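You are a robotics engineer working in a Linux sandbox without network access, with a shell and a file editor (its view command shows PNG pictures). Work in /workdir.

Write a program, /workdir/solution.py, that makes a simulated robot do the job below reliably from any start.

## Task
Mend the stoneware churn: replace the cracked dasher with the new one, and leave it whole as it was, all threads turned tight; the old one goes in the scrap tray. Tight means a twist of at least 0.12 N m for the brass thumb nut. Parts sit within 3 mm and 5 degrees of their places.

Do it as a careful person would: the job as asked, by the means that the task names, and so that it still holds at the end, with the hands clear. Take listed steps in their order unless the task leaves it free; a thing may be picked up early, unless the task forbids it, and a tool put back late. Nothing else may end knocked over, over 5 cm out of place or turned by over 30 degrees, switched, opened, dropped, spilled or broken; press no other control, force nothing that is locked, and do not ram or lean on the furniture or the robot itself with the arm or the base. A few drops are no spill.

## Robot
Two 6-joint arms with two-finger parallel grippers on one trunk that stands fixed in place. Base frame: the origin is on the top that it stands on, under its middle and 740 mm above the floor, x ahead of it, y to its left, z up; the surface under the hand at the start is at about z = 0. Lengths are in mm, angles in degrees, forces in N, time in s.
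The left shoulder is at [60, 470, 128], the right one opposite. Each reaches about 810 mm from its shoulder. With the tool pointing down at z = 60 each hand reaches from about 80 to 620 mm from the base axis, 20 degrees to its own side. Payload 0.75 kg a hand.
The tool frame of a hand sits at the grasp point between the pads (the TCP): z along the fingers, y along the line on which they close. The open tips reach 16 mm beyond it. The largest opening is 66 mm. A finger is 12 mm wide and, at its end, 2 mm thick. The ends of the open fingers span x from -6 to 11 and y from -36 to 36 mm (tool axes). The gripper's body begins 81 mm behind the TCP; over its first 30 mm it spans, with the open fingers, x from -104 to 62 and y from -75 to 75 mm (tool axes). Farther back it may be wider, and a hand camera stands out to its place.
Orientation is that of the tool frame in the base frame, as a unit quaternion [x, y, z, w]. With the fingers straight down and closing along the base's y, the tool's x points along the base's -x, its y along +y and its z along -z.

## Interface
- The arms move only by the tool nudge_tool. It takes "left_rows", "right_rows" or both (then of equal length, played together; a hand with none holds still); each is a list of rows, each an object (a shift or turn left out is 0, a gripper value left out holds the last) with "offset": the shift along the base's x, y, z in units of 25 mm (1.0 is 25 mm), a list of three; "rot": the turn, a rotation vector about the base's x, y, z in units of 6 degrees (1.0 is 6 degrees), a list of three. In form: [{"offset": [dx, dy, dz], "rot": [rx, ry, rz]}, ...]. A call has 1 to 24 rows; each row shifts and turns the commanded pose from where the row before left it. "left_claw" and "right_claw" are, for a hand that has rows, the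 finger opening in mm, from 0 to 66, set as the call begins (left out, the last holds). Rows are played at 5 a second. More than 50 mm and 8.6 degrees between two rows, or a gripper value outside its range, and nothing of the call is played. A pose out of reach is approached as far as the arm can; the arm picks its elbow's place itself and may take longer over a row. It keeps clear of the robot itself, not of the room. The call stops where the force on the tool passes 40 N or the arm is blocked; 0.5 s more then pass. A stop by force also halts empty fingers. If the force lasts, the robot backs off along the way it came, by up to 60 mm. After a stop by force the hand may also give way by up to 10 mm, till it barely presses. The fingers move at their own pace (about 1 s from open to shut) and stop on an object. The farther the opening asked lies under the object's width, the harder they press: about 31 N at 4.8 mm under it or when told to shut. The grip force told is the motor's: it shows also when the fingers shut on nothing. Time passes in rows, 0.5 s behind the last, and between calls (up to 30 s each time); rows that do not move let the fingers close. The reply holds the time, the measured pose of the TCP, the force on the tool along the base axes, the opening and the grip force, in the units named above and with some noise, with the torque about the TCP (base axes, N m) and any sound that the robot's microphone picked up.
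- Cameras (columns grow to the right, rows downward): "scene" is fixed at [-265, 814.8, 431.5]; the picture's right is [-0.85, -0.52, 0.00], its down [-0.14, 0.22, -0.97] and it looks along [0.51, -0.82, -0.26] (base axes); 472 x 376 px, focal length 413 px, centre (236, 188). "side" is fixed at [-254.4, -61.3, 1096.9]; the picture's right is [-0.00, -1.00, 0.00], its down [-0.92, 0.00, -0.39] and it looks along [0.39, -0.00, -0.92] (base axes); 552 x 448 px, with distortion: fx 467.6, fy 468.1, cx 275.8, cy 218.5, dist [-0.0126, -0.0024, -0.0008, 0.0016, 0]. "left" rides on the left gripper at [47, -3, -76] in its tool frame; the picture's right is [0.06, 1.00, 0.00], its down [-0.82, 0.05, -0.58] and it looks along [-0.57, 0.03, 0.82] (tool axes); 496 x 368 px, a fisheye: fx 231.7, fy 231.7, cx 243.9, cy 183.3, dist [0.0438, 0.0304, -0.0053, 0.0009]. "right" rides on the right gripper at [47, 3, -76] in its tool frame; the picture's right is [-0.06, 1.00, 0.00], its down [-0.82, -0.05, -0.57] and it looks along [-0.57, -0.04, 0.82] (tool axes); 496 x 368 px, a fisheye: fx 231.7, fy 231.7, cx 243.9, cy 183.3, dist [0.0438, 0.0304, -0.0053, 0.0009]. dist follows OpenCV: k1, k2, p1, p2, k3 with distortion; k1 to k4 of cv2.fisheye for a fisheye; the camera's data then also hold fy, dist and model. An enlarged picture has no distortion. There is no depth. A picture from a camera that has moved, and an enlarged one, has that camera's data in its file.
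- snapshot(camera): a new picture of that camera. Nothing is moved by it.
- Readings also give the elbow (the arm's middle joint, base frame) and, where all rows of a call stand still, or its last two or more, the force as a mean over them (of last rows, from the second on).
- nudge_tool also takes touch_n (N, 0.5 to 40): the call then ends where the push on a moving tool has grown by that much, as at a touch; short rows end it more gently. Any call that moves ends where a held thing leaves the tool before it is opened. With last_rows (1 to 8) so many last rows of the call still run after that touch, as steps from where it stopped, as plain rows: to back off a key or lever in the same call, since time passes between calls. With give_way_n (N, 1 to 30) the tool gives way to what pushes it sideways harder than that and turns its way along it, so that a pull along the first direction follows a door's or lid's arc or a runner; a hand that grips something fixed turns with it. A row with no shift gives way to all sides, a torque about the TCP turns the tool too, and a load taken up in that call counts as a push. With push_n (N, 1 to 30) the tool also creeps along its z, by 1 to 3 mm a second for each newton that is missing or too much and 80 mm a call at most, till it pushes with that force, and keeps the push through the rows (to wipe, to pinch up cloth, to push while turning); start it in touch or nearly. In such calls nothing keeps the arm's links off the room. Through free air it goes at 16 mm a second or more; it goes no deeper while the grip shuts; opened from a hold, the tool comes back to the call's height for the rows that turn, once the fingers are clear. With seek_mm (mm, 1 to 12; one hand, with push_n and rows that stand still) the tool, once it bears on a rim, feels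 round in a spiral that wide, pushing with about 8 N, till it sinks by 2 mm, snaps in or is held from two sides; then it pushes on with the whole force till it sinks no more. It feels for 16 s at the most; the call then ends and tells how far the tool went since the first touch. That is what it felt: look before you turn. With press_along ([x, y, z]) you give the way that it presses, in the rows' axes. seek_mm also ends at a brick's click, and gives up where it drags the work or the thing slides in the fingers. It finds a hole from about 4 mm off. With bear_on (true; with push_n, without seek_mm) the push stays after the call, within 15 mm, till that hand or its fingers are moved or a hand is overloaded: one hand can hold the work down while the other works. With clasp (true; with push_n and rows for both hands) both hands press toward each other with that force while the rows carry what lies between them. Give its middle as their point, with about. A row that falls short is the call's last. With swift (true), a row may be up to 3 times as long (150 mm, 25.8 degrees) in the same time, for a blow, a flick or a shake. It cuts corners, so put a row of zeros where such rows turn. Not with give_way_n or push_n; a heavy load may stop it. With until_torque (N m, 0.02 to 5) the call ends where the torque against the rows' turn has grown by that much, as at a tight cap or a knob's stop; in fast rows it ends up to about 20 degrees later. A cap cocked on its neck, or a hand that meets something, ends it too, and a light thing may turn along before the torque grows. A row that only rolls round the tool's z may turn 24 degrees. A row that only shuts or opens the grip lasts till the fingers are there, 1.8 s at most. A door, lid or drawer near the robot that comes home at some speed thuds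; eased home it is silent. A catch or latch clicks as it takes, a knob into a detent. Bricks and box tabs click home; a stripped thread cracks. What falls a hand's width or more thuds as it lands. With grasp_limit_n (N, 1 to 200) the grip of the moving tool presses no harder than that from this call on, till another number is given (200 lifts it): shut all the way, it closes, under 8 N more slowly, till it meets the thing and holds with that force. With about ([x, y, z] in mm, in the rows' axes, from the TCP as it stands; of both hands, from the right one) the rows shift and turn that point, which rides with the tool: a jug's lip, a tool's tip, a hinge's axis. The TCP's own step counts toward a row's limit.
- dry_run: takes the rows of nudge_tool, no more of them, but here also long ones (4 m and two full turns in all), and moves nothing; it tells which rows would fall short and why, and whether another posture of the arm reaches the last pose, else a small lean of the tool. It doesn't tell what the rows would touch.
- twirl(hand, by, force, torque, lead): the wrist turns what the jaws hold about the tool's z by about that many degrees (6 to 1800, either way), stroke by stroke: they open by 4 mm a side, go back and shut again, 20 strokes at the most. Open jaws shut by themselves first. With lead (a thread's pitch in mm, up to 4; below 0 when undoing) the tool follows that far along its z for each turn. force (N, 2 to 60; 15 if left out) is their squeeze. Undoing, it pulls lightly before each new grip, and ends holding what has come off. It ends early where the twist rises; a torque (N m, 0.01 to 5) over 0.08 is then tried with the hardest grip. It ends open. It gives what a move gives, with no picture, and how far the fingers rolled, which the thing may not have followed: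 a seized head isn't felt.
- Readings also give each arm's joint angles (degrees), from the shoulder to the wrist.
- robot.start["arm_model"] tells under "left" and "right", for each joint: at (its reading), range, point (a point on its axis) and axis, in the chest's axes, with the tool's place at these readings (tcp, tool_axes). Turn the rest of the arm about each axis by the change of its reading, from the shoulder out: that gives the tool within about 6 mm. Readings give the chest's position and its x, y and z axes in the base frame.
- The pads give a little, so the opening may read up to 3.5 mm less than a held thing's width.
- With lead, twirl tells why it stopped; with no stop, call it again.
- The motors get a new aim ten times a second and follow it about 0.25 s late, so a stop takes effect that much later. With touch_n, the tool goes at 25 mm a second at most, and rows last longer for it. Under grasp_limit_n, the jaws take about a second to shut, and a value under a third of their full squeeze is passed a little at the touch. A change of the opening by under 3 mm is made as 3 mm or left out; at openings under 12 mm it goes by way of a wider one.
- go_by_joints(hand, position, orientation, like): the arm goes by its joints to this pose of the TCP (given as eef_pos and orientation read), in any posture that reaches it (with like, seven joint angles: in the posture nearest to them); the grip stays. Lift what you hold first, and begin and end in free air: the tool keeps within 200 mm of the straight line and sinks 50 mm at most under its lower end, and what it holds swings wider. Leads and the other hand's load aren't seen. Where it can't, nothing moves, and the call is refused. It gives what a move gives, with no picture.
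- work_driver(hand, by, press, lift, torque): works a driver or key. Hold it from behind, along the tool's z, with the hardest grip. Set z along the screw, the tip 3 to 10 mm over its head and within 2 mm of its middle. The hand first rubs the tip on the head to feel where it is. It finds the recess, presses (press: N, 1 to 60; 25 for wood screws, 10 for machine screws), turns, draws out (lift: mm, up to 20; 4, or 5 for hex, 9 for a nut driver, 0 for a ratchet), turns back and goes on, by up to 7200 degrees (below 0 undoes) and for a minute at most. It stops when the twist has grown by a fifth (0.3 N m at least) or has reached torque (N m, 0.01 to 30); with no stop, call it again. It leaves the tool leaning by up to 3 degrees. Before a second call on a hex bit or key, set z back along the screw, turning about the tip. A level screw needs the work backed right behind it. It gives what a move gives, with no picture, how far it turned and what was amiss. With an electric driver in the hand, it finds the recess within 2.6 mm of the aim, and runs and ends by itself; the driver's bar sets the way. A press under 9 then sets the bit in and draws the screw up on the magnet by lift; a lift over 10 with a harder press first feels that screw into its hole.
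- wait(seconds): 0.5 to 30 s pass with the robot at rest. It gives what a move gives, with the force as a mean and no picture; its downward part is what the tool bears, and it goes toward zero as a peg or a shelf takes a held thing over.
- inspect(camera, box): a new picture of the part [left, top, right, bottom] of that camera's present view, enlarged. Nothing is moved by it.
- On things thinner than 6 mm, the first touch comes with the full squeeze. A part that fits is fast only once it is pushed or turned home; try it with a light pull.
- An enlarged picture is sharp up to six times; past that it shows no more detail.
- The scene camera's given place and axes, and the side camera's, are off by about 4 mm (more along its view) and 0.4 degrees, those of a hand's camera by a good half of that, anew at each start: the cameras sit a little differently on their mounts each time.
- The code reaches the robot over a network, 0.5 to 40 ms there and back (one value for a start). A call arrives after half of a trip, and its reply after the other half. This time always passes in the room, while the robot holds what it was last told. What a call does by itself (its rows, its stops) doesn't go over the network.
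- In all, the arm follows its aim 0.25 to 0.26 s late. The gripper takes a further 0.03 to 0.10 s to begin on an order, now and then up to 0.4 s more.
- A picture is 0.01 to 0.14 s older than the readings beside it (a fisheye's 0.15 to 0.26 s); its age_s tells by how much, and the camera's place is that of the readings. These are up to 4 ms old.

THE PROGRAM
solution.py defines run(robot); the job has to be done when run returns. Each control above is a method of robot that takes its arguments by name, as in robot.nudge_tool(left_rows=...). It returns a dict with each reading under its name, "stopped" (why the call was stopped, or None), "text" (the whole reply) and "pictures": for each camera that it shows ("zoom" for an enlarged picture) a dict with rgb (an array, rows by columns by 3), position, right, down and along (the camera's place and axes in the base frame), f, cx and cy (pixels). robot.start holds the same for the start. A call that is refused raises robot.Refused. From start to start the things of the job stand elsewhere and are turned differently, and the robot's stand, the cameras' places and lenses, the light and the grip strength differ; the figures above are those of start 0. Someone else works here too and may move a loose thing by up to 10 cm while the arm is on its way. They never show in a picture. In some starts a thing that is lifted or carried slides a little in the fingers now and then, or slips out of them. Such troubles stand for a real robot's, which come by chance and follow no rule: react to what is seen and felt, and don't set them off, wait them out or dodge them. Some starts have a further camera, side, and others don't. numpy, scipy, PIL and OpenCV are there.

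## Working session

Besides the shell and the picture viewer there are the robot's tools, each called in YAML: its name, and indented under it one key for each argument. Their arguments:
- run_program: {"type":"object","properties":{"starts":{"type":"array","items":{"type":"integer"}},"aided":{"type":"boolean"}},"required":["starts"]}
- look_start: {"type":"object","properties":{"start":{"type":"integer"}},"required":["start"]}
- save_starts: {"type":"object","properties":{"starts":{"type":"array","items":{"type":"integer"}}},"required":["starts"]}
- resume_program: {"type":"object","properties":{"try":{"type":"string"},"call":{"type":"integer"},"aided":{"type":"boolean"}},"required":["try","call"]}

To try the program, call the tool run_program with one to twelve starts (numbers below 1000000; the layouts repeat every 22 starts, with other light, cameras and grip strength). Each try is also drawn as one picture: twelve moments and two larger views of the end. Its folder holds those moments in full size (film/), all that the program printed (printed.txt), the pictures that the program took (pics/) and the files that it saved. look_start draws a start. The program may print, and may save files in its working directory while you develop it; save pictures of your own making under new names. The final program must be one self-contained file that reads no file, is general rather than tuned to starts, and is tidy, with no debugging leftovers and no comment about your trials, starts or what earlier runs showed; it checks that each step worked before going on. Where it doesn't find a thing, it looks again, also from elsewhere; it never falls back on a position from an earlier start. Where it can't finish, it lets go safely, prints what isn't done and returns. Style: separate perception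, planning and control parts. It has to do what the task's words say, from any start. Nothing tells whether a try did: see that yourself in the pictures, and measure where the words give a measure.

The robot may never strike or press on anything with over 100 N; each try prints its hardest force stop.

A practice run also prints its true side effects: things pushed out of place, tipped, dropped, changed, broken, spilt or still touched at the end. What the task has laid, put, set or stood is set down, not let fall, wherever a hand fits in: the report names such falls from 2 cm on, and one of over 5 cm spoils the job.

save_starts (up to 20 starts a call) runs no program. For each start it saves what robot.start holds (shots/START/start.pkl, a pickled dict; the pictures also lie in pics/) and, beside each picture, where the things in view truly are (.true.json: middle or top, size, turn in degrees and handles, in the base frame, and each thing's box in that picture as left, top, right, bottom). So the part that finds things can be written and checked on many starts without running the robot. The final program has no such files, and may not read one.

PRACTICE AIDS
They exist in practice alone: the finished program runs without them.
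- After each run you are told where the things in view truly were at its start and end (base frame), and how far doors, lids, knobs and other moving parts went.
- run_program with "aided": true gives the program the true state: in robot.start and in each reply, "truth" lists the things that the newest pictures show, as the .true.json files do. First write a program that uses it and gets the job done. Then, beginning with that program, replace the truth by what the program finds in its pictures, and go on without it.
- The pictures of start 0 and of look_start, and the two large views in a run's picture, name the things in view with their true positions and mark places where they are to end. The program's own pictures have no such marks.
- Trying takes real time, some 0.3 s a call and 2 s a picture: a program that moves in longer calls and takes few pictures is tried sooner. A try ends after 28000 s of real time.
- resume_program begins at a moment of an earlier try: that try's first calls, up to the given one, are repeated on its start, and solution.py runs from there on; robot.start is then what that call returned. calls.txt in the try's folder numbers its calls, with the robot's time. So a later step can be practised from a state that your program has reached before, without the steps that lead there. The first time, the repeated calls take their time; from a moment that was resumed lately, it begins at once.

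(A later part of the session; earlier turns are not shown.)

View /workdir/view/side_a.png

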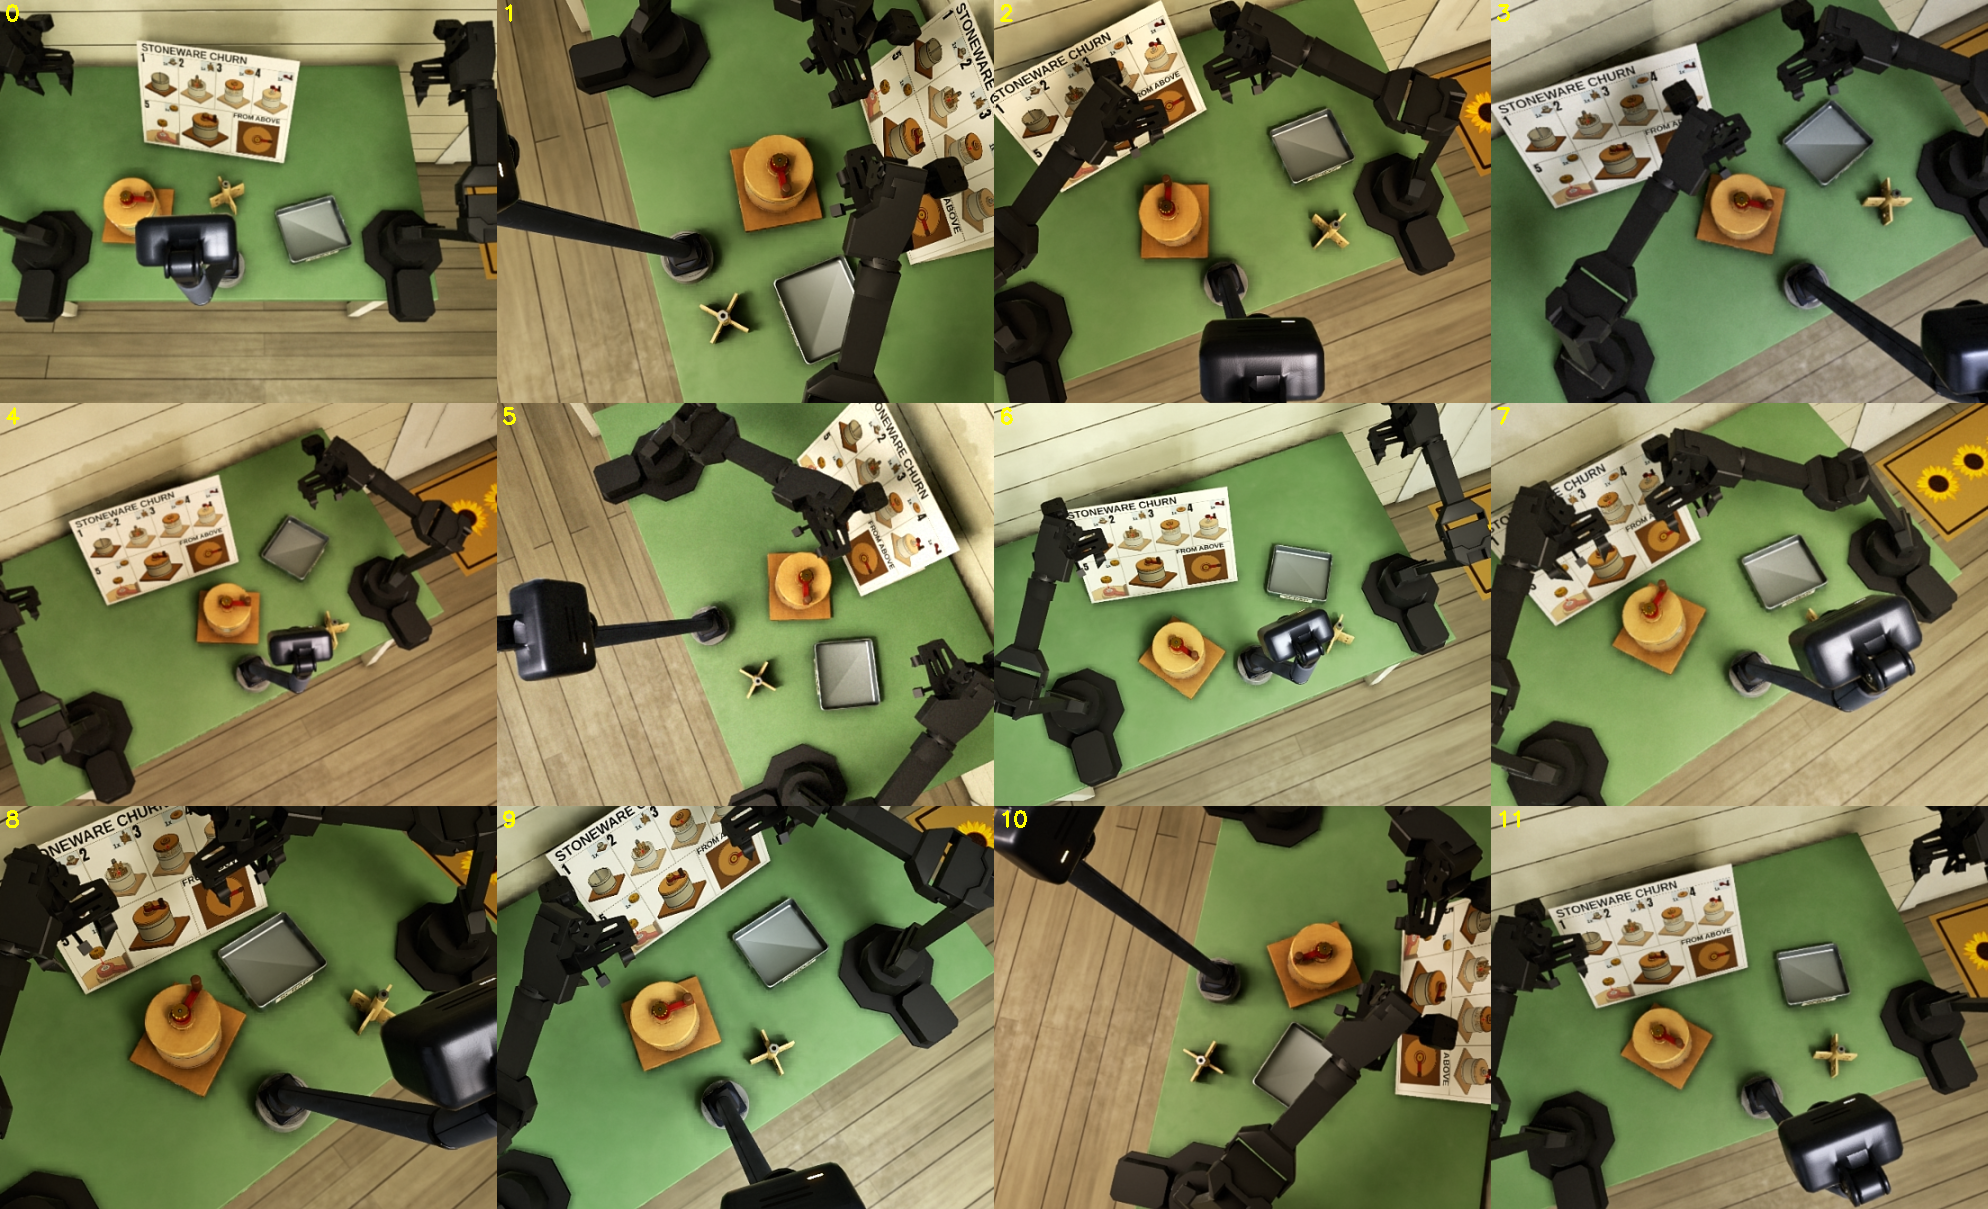

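View /workdir/view/side_b.png

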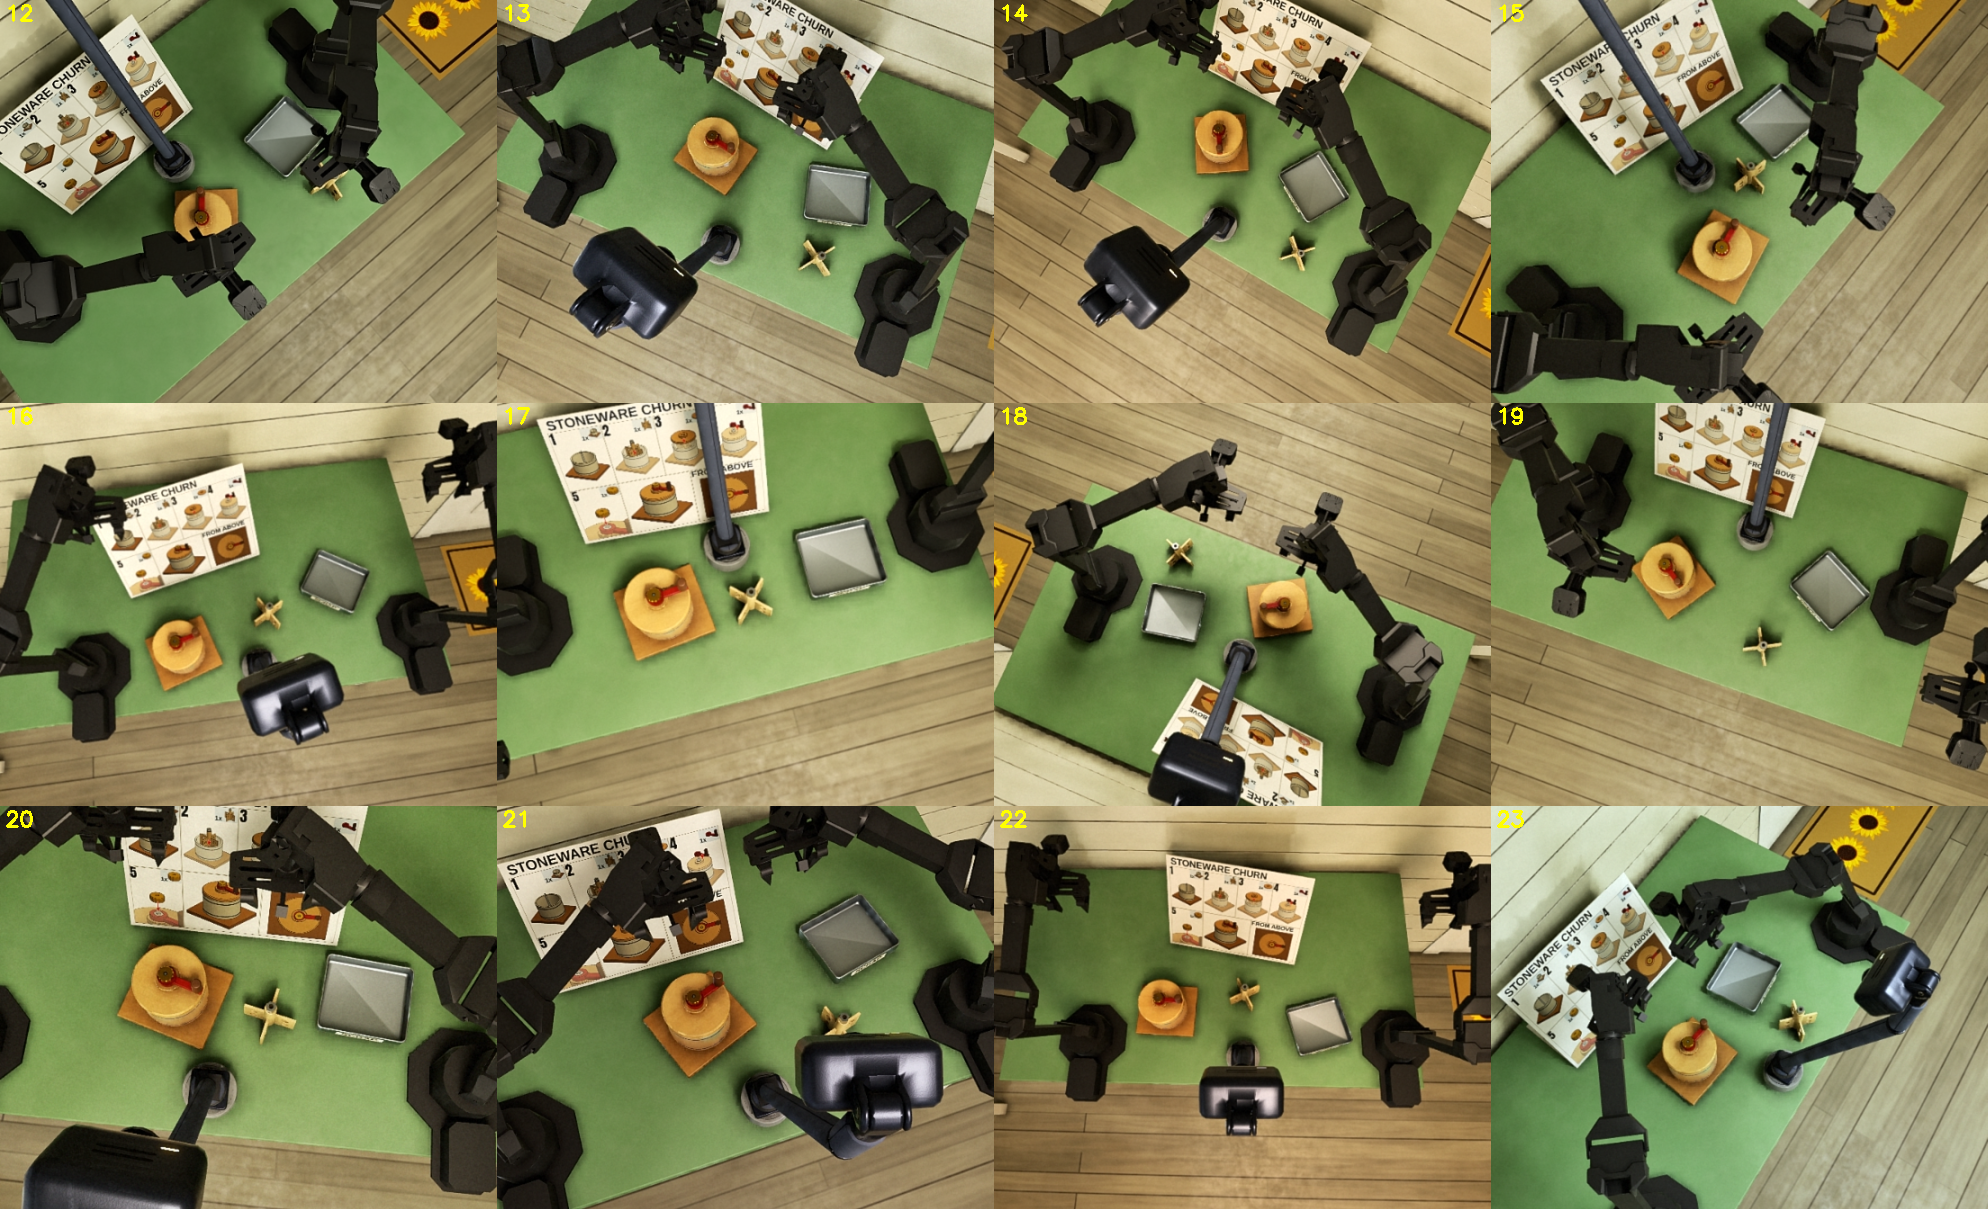

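View /workdir/view/scene_a.png

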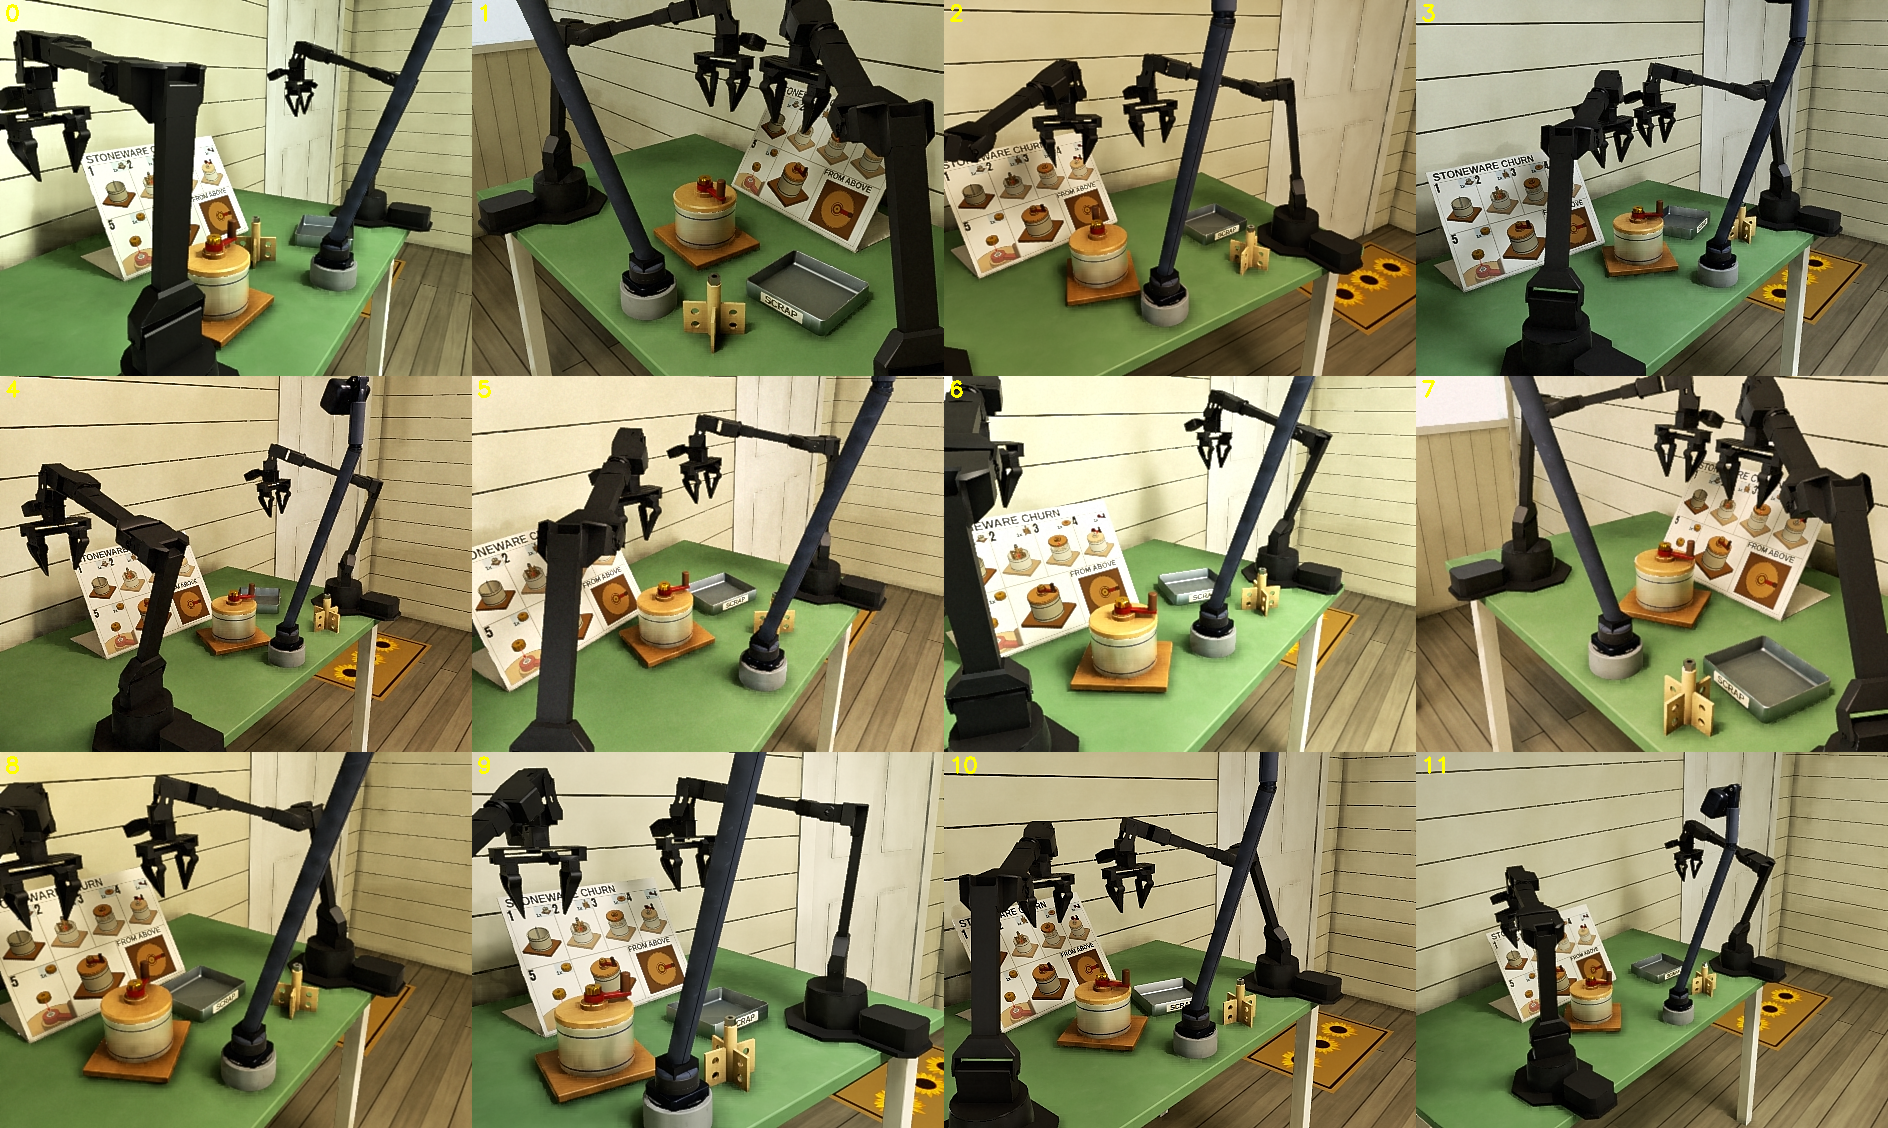

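```bash
cd /workdir; cat > solution.py <<'E'
import numpy as np, cv2
def box(truth,name):
    for t in truth:
        if t['name']==name: return t['box']
def run(robot):
    print(robot.start.keys())
    print(robot.start['truth'])
    import json
    def z(cam,b,name):
        r=robot.inspect(camera=cam,box=b)
        p=r['pictures']['zoom']
        print(name,{k:(v if k!='rgb' else v.shape) for k,v in p.items()}, r['t'])
        cv2.imwrite(name+'.png',p['rgb'][:,:,::-1])
        return r
    r=z('side',[150,44,335,185],'leaf')
    print(r['text'])
    z('side',[155,55,245,120],'leaf1')
    z('side',[240,60,330,125],'leaf2')
    z('side',[155,110,245,175],'leaf3')
    z('side',[240,115,330,180],'leaf4')
    z('side',[105,195,200,272],'churn')
    z('scene',[185,215,275,290],'churn2')
    z('scene',[195,220,245,265],'churn3')
    z('side',[225,190,280,245],'dash')
E
```

```text
(no output)
```

run_program:
  starts: [0]
  aided: true

```text
start 0: the program crashed; ended at 0 s after 1 calls; force stops 0; side effects: none; picture: runs/003_start0/film.png
truly, at the start (base frame, mm): stoneware churn middle [148.0, 242.0, 77.0], turned -92.0 degrees; new dasher middle [197.0, -1.0, 56.0], turned -63.0 degrees; wooden churn lid middle [148.0, 242.0, 114.0], turned -92.0 degrees; red churn crank middle [147.0, 216.0, 149.0], turned -92.0 degrees; brass thumb nut middle [148.0, 242.0, 148.0], turned -92.0 degrees; crock scrap top [103.0, -232.0, 4.0], turned -74.0 degrees; leaflet middle [441.0, 28.0, 133.0], turned -100.0 degrees; scrap tray middle [103.0, -232.0, 18.0], turned -74.0 degrees
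truly, at the end (base frame, mm): stoneware churn middle [148.0, 242.0, 77.0], turned -92.0 degrees; new dasher middle [197.0, -1.0, 56.0], turned -63.0 degrees; wooden churn lid middle [148.0, 242.0, 114.0], turned -92.0 degrees; red churn crank middle [147.0, 216.0, 149.0], turned -92.0 degrees; brass thumb nut middle [148.0, 242.0, 148.0], turned -92.0 degrees; crock scrap top [103.0, -232.0, 4.0], turned -74.0 degrees; leaflet middle [441.0, 28.0, 133.0], turned -100.0 degrees; scrap tray middle [103.0, -232.0, 18.0], turned -74.0 degrees
dict_keys(['stopped', 'text', 't', 'left_eef_pos', 'left_orientation', 'left_force', 'left_wrist_torque', 'left_opening', 'left_grip_force', 'left_joint angles', 'left_elbow', 'right_eef_pos', 'right_orientation', 'right_force', 'right_wrist_torque', 'right_opening', 'right_grip_force', 'right_joint angles', 'right_elbow', 'chest position', 'chest axes', 'truth', 'pictures', 'arm_model'])
[{'name': 'stoneware churn', 'centre': [148.0, 242.0, 77.0], 'size': [180.0, 160.0, 153.0], 'yaw': -92.0, 'tilt': 0, 'foot_top_z': [0.0, 153.0]}, {'name': 'new dasher', 'centre': [197.0, -1.0, 56.0], 'size': [100.0, 100.0, 111.0], 'yaw': -63.0, 'tilt': 0, 'foot_top_z': [0.0, 111.0]}, {'name': 'wooden churn lid', 'centre': [148.0, 242.0, 114.0], 'size': [132.0, 132.0, 28.0], 'yaw': -92.0, 'tilt': 0, 'foot_top_z': [100.0, 128.0]}, {'name': 'red churn crank', 'centre': [147.0, 216.0, 149.0], 'size': [81.0, 35.0, 42.0], 'yaw': -92.0, 'tilt': 3, 'foot_top_z': [126.0, 172.0]}, {'name': 'brass thumb nut', 'centre': [148.0, 242.0, 148.0], 'size': [27.0, 27.0, 12.0], 'yaw': -92.0, 'tilt': 0, 'foot_top_z': [142.0, 154.0]}, {'name': 'crock scrap', 'top': [103.0, -232.0, 4.0], 'size': [164.0, 144.0], 'yaw': -74.0}, {'name': 'leaflet', 'centre': [441.0, 28.0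, 133.0], 'size': [420.0, 193.0, 265.0], 'yaw': -100.0, 'tilt': 0, 'foot_top_z': [0.0, 265.0]}, {'name': 'scrap tray', 'centre': [103.0, -232.0, 18.0], 'size': [170.0, 150.0, 35.0], 'yaw': -74.0, 'tilt': 0, 'foot_top_z': [0.0, 35.0]}]
Traceback (most recent call last):
  File "solution.py", line 15, in run
    r=z('side',[150,44,335,185],'leaf')
  File "solution.py", line 12, in z
    print(name,{k:(v if k!='rgb' else v.shape) for k,v in p.items()}, r['t'])
                                                                      ~^^^^^
KeyError: 't'
```

```bash
cd /workdir; sed -i "s/, r\['t'\])/)/" solution.py; ls -R runs/003_start0
```

```text
runs/003_start0:
calls.txt
film
film.png
pics
printed.txt
solution.py

runs/003_start0/film:
00_0s.png
01_0s.png
02_0s.png
03_0s.png
04_0s.png
05_0s.png
06_0s.png
07_0s.png
08_0s.png
09_0s.png
10_0s.png
11_0s.png

runs/003_start0/pics:
000_left.json
000_left.png
000_right.json
000_right.png
000_scene.json
000_scene.png
000_side.json
000_side.png
001_zoom.json
001_zoom.png
```

run_program:
  starts: [0]
  aided: true

```text
start 0: the program ran to its end; ended at 0 s after 9 calls; force stops 0; side effects: none; picture: runs/004_start0/film.png
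truly, at the start (base frame, mm): stoneware churn middle [148.0, 242.0, 77.0], turned -92.0 degrees; new dasher middle [197.0, -1.0, 56.0], turned -63.0 degrees; wooden churn lid middle [148.0, 242.0, 114.0], turned -92.0 degrees; red churn crank middle [147.0, 216.0, 149.0], turned -92.0 degrees; brass thumb nut middle [148.0, 242.0, 148.0], turned -92.0 degrees; crock scrap top [103.0, -232.0, 4.0], turned -74.0 degrees; leaflet middle [441.0, 28.0, 133.0], turned -100.0 degrees; scrap tray middle [103.0, -232.0, 18.0], turned -74.0 degrees
truly, at the end (base frame, mm): stoneware churn middle [148.0, 242.0, 77.0], turned -92.0 degrees; new dasher middle [197.0, -1.0, 56.0], turned -63.0 degrees; wooden churn lid middle [148.0, 242.0, 114.0], turned -92.0 degrees; red churn crank middle [147.0, 216.0, 149.0], turned -92.0 degrees; brass thumb nut middle [148.0, 242.0, 148.0], turned -92.0 degrees; crock scrap top [103.0, -232.0, 4.0], turned -74.0 degrees; leaflet middle [441.0, 28.0, 133.0], turned -100.0 degrees; scrap tray middle [103.0, -232.0, 18.0], turned -74.0 degrees
rray([-254.4,  -61.3, 1096.9]), 'right': array([-0.001, -1.   ,  0.   ]), 'down': array([-9.220e-01,  9.000e-04, -3.873e-01]), 'along': array([ 3.873e-01, -4.000e-04, -9.220e-01]), 'f': 1391.0, 'cx': 375.8, 'cy': 534.2, 'age_s': 0.029, 'rgb': (449, 552, 3)}
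2.97 times; it has an f, cx and cy of its own
leaf1 {'position': array([-254.4,  -61.3, 1096.9]), 'right': array([-0.001, -1.   ,  0.   ]), 'down': array([-9.220e-01,  9.000e-04, -3.873e-01]), 'along': array([ 3.873e-01, -4.000e-04, -9.220e-01]), 'f': 2855.2, 'cx': 740.3, 'cy': 1025.0, 'age_s': 0.023, 'rgb': (449, 552, 3)}
leaf2 {'position': array([-254.4,  -61.3, 1096.9]), 'right': array([-0.001, -1.   ,  0.   ]), 'down': array([-9.220e-01,  9.000e-04, -3.873e-01]), 'along': array([ 3.873e-01, -4.000e-04, -9.220e-01]), 'f': 2863.2, 'cx': 220.1, 'cy': 995.7, 'age_s': 0.04, 'rgb': (449, 552, 3)}
leaf3 {'position': array([-254.4,  -61.3, 1096.9]), 'right': array([-0.001, -1.   ,  0.   ]), 'down': array([-9.220e-01,  9.000e-04, -3.873e-01]), 'along': array([ 3.873e-01, -4.000e-04, -9.220e-01]), 'f': 2857.9, 'cx': 740.5, 'cy': 689.2, 'age_s': 0.034, 'rgb': (449, 552, 3)}
leaf4 {'position': array([-254.4,  -61.3, 1096.9]), 'right': array([-0.001, -1.   ,  0.   ]), 'down': array([-9.220e-01,  9.000e-04, -3.873e-01]), 'along': array([ 3.873e-01, -4.000e-04, -9.220e-01]), 'f': 2865.8, 'cx': 219.8, 'cy': 659.4, 'age_s': 0.05, 'rgb': (449, 552, 3)}
churn {'position': array([-254.4,  -61.3, 1096.9]), 'right': array([-0.001, -1.   ,  0.   ]), 'down': array([-9.220e-01,  9.000e-04, -3.873e-01]), 'along': array([ 3.873e-01, -4.000e-04, -9.220e-01]), 'f': 2698.1, 'cx': 989.6, 'cy': 137.4, 'age_s': 0.034, 'rgb': (449, 552, 3)}
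churn2 {'position': array([-265. ,  814.8,  431.5]), 'right': array([-0.8517, -0.5241,  0.    ]), 'down': array([-0.1353,  0.2199, -0.9661]), 'along': array([ 0.5063, -0.8228, -0.2581]), 'f': 2070.8, 'cx': 266.1, 'cy': -135.4, 'age_s': 0.043, 'rgb': (376, 472, 3)}
churn3 {'position': array([-265. ,  814.8,  431.5]), 'right': array([-0.8517, -0.5241,  0.    ]), 'down': array([-0.1353,  0.2199, -0.9661]), 'along': array([ 0.5063, -0.8228, -0.2581]), 'f': 3451.3, 'cx': 369.7, 'cy': -267.4, 'age_s': 0.027, 'rgb': (376, 472, 3)}
dash {'position': array([-254.4,  -61.3, 1096.9]), 'right': array([-0.001, -1.   ,  0.   ]), 'down': array([-9.220e-01,  9.000e-04, -3.873e-01]), 'along': array([ 3.873e-01, -4.000e-04, -9.220e-01]), 'f': 3818.1, 'cx': 466.4, 'cy': 232.7, 'age_s': 0.051, 'rgb': (449, 552, 3)}
```

```bash
cd /workdir; ls runs/004_start0 runs/004_start0/pics; cat runs/004_start0/calls.txt; cat > tools/m.py <<'E'
import sys, cv2, numpy as np
# usage: m.py out cols scale files...
out,cols,sc=sys.argv[1],int(sys.argv[2]),float(sys.argv[3])
ims=[]
for f in sys.argv[4:]:
    im=cv2.imread(f)
    im=cv2.resize(im,None,fx=sc,fy=sc,interpolation=cv2.INTER_AREA if sc<1 else cv2.INTER_CUBIC)
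    cv2.putText(im,f.split('/')[-1][:-4],(4,16),0,0.5,(0,255,255),1)
    ims.append(im)
H=max(i.shape[0] for i in ims);W=max(i.shape[1] for i in ims)
ims=[cv2.copyMakeBorder(i,0,H-i.shape[0],0,W-i.shape[1],cv2.BORDER_CONSTANT) for i in ims]
while len(ims)%cols: ims.append(np.zeros_like(ims[0]))
cv2.imwrite(out,np.vstack([np.hstack(ims[r:r+cols]) for r in range(0,len(ims),cols)]))
E
python3 tools/m.py view/a.png 3 1.1 runs/004_start0/pics/00[2-9]_zoom.png
```

```text
runs/004_start0:
calls.txt
churn.png
churn2.png
churn3.png
dash.png
film
film.png
leaf.png
leaf1.png
leaf2.png
leaf3.png
leaf4.png
pics
printed.txt
solution.py

runs/004_start0/pics:
000_left.json
000_left.png
000_right.json
000_right.png
000_scene.json
000_scene.png
000_side.json
000_side.png
001_zoom.json
001_zoom.png
002_zoom.json
002_zoom.png
003_zoom.json
003_zoom.png
004_zoom.json
004_zoom.png
005_zoom.json
005_zoom.png
006_zoom.json
006_zoom.png
007_zoom.json
007_zoom.png
008_zoom.json
008_zoom.png
009_zoom.json
009_zoom.png
1 0.1 s inspect
2 0.1 s inspect
3 0.2 s inspect
4 0.2 s inspect
5 0.3 s inspect
6 0.3 s inspect
7 0.4 s inspect
8 0.4 s inspect
9 0.5 s inspect
```

View /workdir/view/a.png

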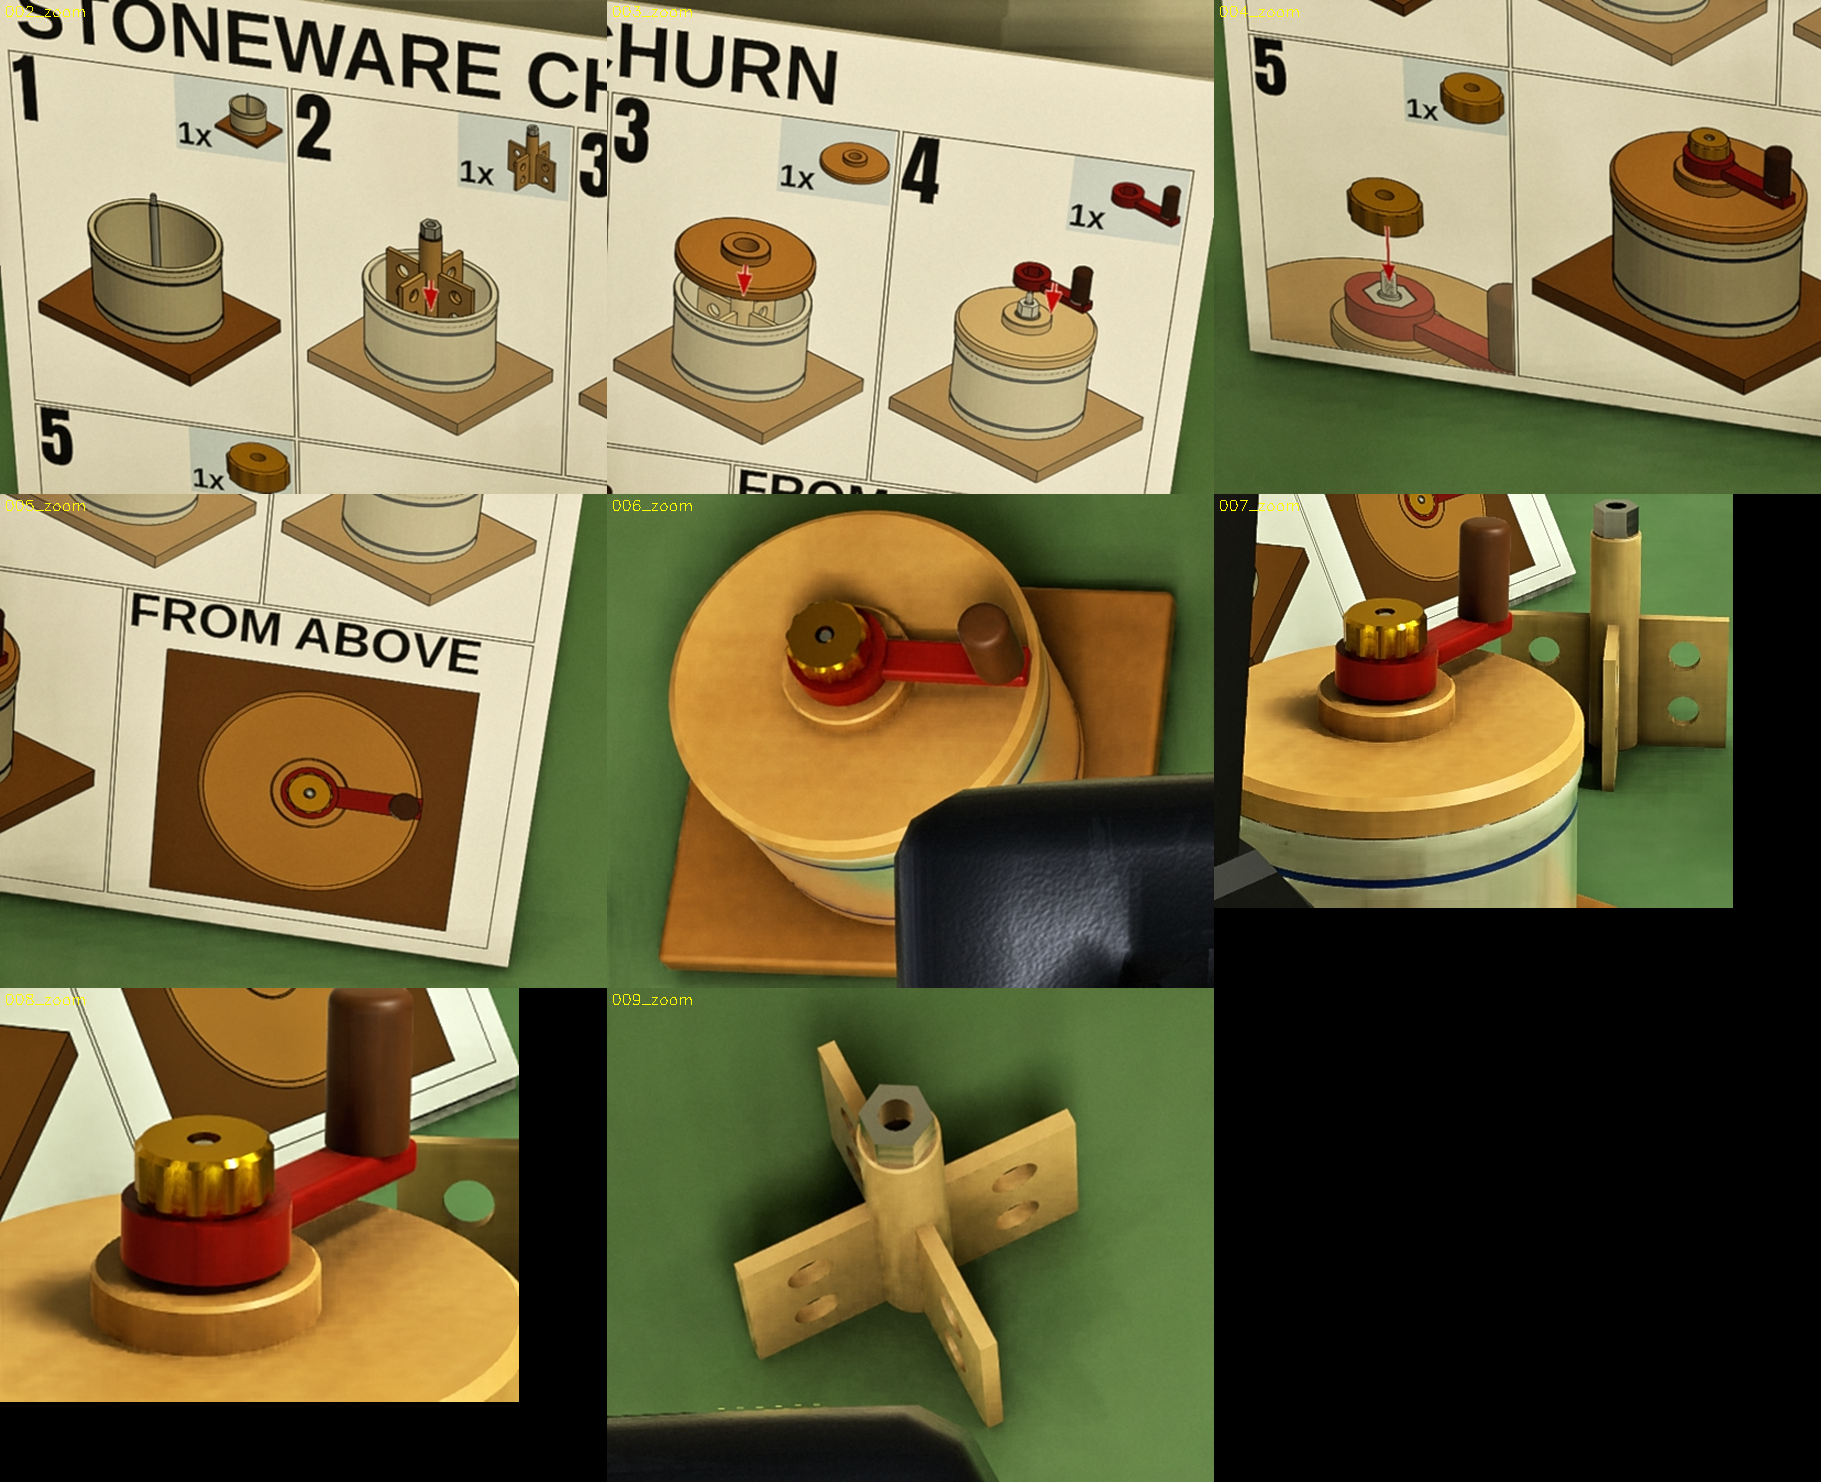

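```bash
cd /workdir; mkdir -p dev; cat > dev/lib0.py <<'E'
import numpy as np, cv2, pickle, time
from scipy.spatial.transform import Rotation as Rot
np.set_printoptions(precision=2,suppress=True,linewidth=200)
def down(yaw,tilt=0):
    """tool x axis at heading yaw (deg)"""
    c,s=np.cos(np.radians(yaw)),np.sin(np.radians(yaw))
    R=np.array([[c,s,0],[s,-c,0],[0,0,-1.0]])
    return R@Rot.from_euler('y',tilt,degrees=True).as_matrix()
class A:
    def __init__(s,robot,h):
        s.r=robot;s.h=h;s.last=robot.start;s.log=[]
        s.cp,s.cR=s.pose()
    def pose(s):
        return np.array(s.last[s.h+'_eef_pos'],float),Rot.from_quat(s.last[s.h+'_orientation']).as_matrix()
    def rows(s,dp,dr,step=30,rs=7,n=None):
        n=n or max(1,int(np.ceil(max(np.linalg.norm(dp)/step,np.linalg.norm(dr)/rs))))
        return [{'offset':list(map(float,dp/n/25)),'rot':list(map(float,dr/n/6))} for _ in range(n)]
    def nudge(s,dp,dr=(0,0,0),claw=None,n=None,still=0,step=30,**kw):
        dp=np.array(dp,float);dr=np.array(dr,float)
        rows=s.rows(dp,dr,step=step,n=n)+[{}]*still
        while rows:
            k=dict(kw);k[s.h+'_rows']=rows[:24];rows=rows[24:]
            if claw is not None:k[s.h+'_claw']=claw
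            t=time.time()
            s.last=s.r.nudge_tool(**k)
            s.dt=time.time()-t
        s.cp=s.cp+dp;s.cR=Rot.from_rotvec(dr,degrees=True).as_matrix()@s.cR
        return s.last
    def cmd(s,p,R,**kw):
        return s.nudge(np.array(p)-s.cp,Rot.from_matrix(R@s.cR.T).as_rotvec(degrees=True),**kw)
    def show(s,tag=''):
        p,R=s.pose();L=s.last;h=s.h
        print(tag,'t',L['t'],'p',p,'p-c',p-s.cp,'r-c',Rot.from_matrix(R@s.cR.T).as_rotvec(degrees=True),'F',L[h+'_force'],'T',L[h+'_wrist_torque'],'op',L[h+'_opening'],L[h+'_grip_force'],'q',L[h+'_joint angles'],L['stopped'],list(L.get('pictures',{})),'%.1fs'%getattr(s,'dt',0))
E
cat > solution.py <<'E'
import sys; sys.path.insert(0,'/workdir/dev')
from lib0 import *
def run(robot):
    a=A(robot,'left')
    c=np.array([148,242.])
    a.cmd([148,242,280],down(110));a.show('over')
    print(a.last['text'])
    a.nudge([0,0,0]);a.show('zero')
    a.nudge([0,0,0]);a.show('zero')
    for i in range(6):
        a.nudge([1,0,0]);a.show('x+1')
    for i in range(8):
        a.nudge([-1,0,0]);a.show('x-1')
    for i in range(6):
        a.nudge([0,1,0]);a.show('y+1')
    for i in range(8):
        a.nudge([0,-1,0]);a.show('y-1')
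    for i in range(6):
        a.nudge([0,0,2]);a.show('z+2')
    for i in range(8):
        a.nudge([0,0,-2]);a.show('z-2')
    a.cmd([148,242,220],down(110));a.show('low')
    t=time.time();r=robot.snapshot(camera='left');print(time.time()-t,r.keys())
    t=time.time();r=robot.inspect(camera='left',box=[100,0,400,220]);print(time.time()-t,r['text'])
    a.last=robot.wait(seconds=1);a.show('wait')
E
```

```text
(no output)
```

run_program:
  starts: [0]
  aided: true

```text
start 0: the program ran to its end; ended at 37 s after 49 calls; force stops 0; side effects: none; picture: runs/005_start0/film.png
truly, at the start (base frame, mm): stoneware churn middle [148.0, 242.0, 77.0], turned -92.0 degrees; new dasher middle [197.0, -1.0, 56.0], turned -63.0 degrees; wooden churn lid middle [148.0, 242.0, 114.0], turned -92.0 degrees; red churn crank middle [147.0, 216.0, 149.0], turned -92.0 degrees; brass thumb nut middle [148.0, 242.0, 148.0], turned -92.0 degrees; crock scrap top [103.0, -232.0, 4.0], turned -74.0 degrees; leaflet middle [441.0, 28.0, 133.0], turned -100.0 degrees; scrap tray middle [103.0, -232.0, 18.0], turned -74.0 degrees
truly, at the end (base frame, mm): stoneware churn middle [148.0, 242.0, 77.0], turned -92.0 degrees; new dasher middle [197.0, -1.0, 56.0], turned -63.0 degrees; wooden churn lid middle [148.0, 242.0, 114.0], turned -92.0 degrees; red churn crank middle [147.0, 216.0, 149.0], turned -92.0 degrees; brass thumb nut middle [148.0, 242.0, 148.0], turned -92.0 degrees; crock scrap top [103.0, -232.0, 4.0], turned -74.0 degrees; leaflet middle [441.0, 28.0, 133.0], turned -100.0 degrees; scrap tray middle [103.0, -232.0, 18.0], turned -74.0 degrees
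-0.23, -0.07, -0.03] op 66.0 0.1 q [69.5, -20.7, 0.0, 99.5, 0.1, 101.0, -0.2] None [] 0.9s
z+2 t 28.2 p [145.4 240.2 290.8] p-c [-0.6  0.2  0.8] r-c [-0.32 -0.06  0.36] F [-3.2, 5.8, -8.3] T [-0.26, -0.08, 0.02] op 66.0 0.1 q [69.5, -20.6, 0.0, 98.9, 0.1, 101.5, -0.2] None [] 0.9s
z+2 t 29.0 p [145.2 239.6 292.8] p-c [-0.8 -0.4  0.8] r-c [-0.32 -0.06  0.36] F [-1.7, 6.5, -7.4] T [-0.23, -0.09, -0.04] op 66.0 0.0 q [69.5, -20.4, 0.0, 98.3, 0.1, 101.8, -0.2] None [] 1.0s
z-2 t 29.7 p [145.  239.5 292.9] p-c [-1.  -0.5  2.9] r-c [-0.32 -0.06  0.36] F [-0.6, 1.5, 0.6] T [0.14, 0.12, -0.02] op 66.0 0.1 q [69.6, -20.4, 0.0, 98.3, 0.1, 101.8, -0.1] None [] 0.9s
z-2 t 30.4 p [145.3 238.5 293. ] p-c [-0.7 -1.5  5. ] r-c [-0.64 -0.11  0.36] F [1.3, -1.8, 5.9] T [0.19, 0.13, -0.03] op 66.0 0.0 q [69.7, -20.4, 0.0, 98.3, 0.1, 101.5, -0.1] None [] 0.9s
z-2 t 31.1 p [145.3 238.6 290.4] p-c [-0.7 -1.4  4.4] r-c [-0.41  0.01  0.36] F [0.2, -3.1, 4.8] T [0.21, 0.15, -0.01] op 66.0 0.0 q [69.7, -20.4, 0.0, 98.8, 0.1, 101.2, -0.1] None [] 0.9s
z-2 t 31.9 p [145.3 238.7 287.6] p-c [-0.7 -1.3  3.6] r-c [-0.25  0.04  0.36] F [0.6, -4.5, 5.9] T [0.21, 0.11, -0.03] op 66.0 0.1 q [69.7, -20.4, 0.0, 99.3, 0.1, 100.9, 0.0] None [] 1.4s
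z-2 t 32.6 p [145.7 238.  285.3] p-c [-0.3 -2.   3.3] r-c [-0.32 -0.06  0.36] F [1.7, -3.9, 5.5] T [0.21, 0.12, -0.01] op 66.0 0.1 q [69.7, -20.4, 0.0, 99.8, 0.1, 100.3, -0.1] None [] 1.1s
z-2 t 33.3 p [145.4 237.9 283. ] p-c [-0.6 -2.1  3. ] r-c [-0.25  0.04  0.36] F [2.5, -4.1, 5.6] T [0.24, 0.15, -0.03] op 66.0 0.0 q [69.7, -20.4, 0.0, 100.2, 0.1, 100.0, -0.1] None [] 0.8s
z-2 t 34.0 p [145.6 238.  280.2] p-c [-0.4 -2.   2.2] r-c [-0.09  0.07  0.36] F [2.5, -5.6, 6.2] T [0.23, 0.12, 0.0] op 66.0 0.1 q [69.7, -20.4, 0.0, 100.8, 0.1, 99.6, -0.1] None [] 0.9s
z-2 t 34.8 p [145.3 237.9 278.5] p-c [-0.7 -2.1  2.5] r-c [-0.09  0.07  0.36] F [1.7, -4.8, 6.0] T [0.24, 0.13, -0.02] op 66.0 0.1 q [69.7, -20.4, 0.0, 101.1, 0.1, 99.3, -0.1] None [] 0.8s
low t 35.7 p [147.9 237.7 221.6] p-c [-0.1 -4.3  1.6] r-c [0.45 0.24 0.36] F [2.2, -8.5, 4.5] T [0.14, 0.09, 0.03] op 66.0 0.1 q [69.2, -20.6, 0.0, 112.2, 0.1, 88.9, -0.5] None [] 1.2s
1.3714594841003418 dict_keys(['stopped', 'text', 'taken', 'truth', 'pictures'])
1.0737528800964355 1.18 times; it has an f, cx and cy of its own
wait t 37.3 p [147.7 238.1 220.4] p-c [-0.3 -3.9  0.4] r-c [0.45 0.24 0.36] F [1.3, -7.7, 4.9] T [0.19, 0.11, 0.02] op 66.0 0.0 q [69.2, -20.6, 0.0, 112.5, 0.1, 88.7, -0.5] None [] 1.2s
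```

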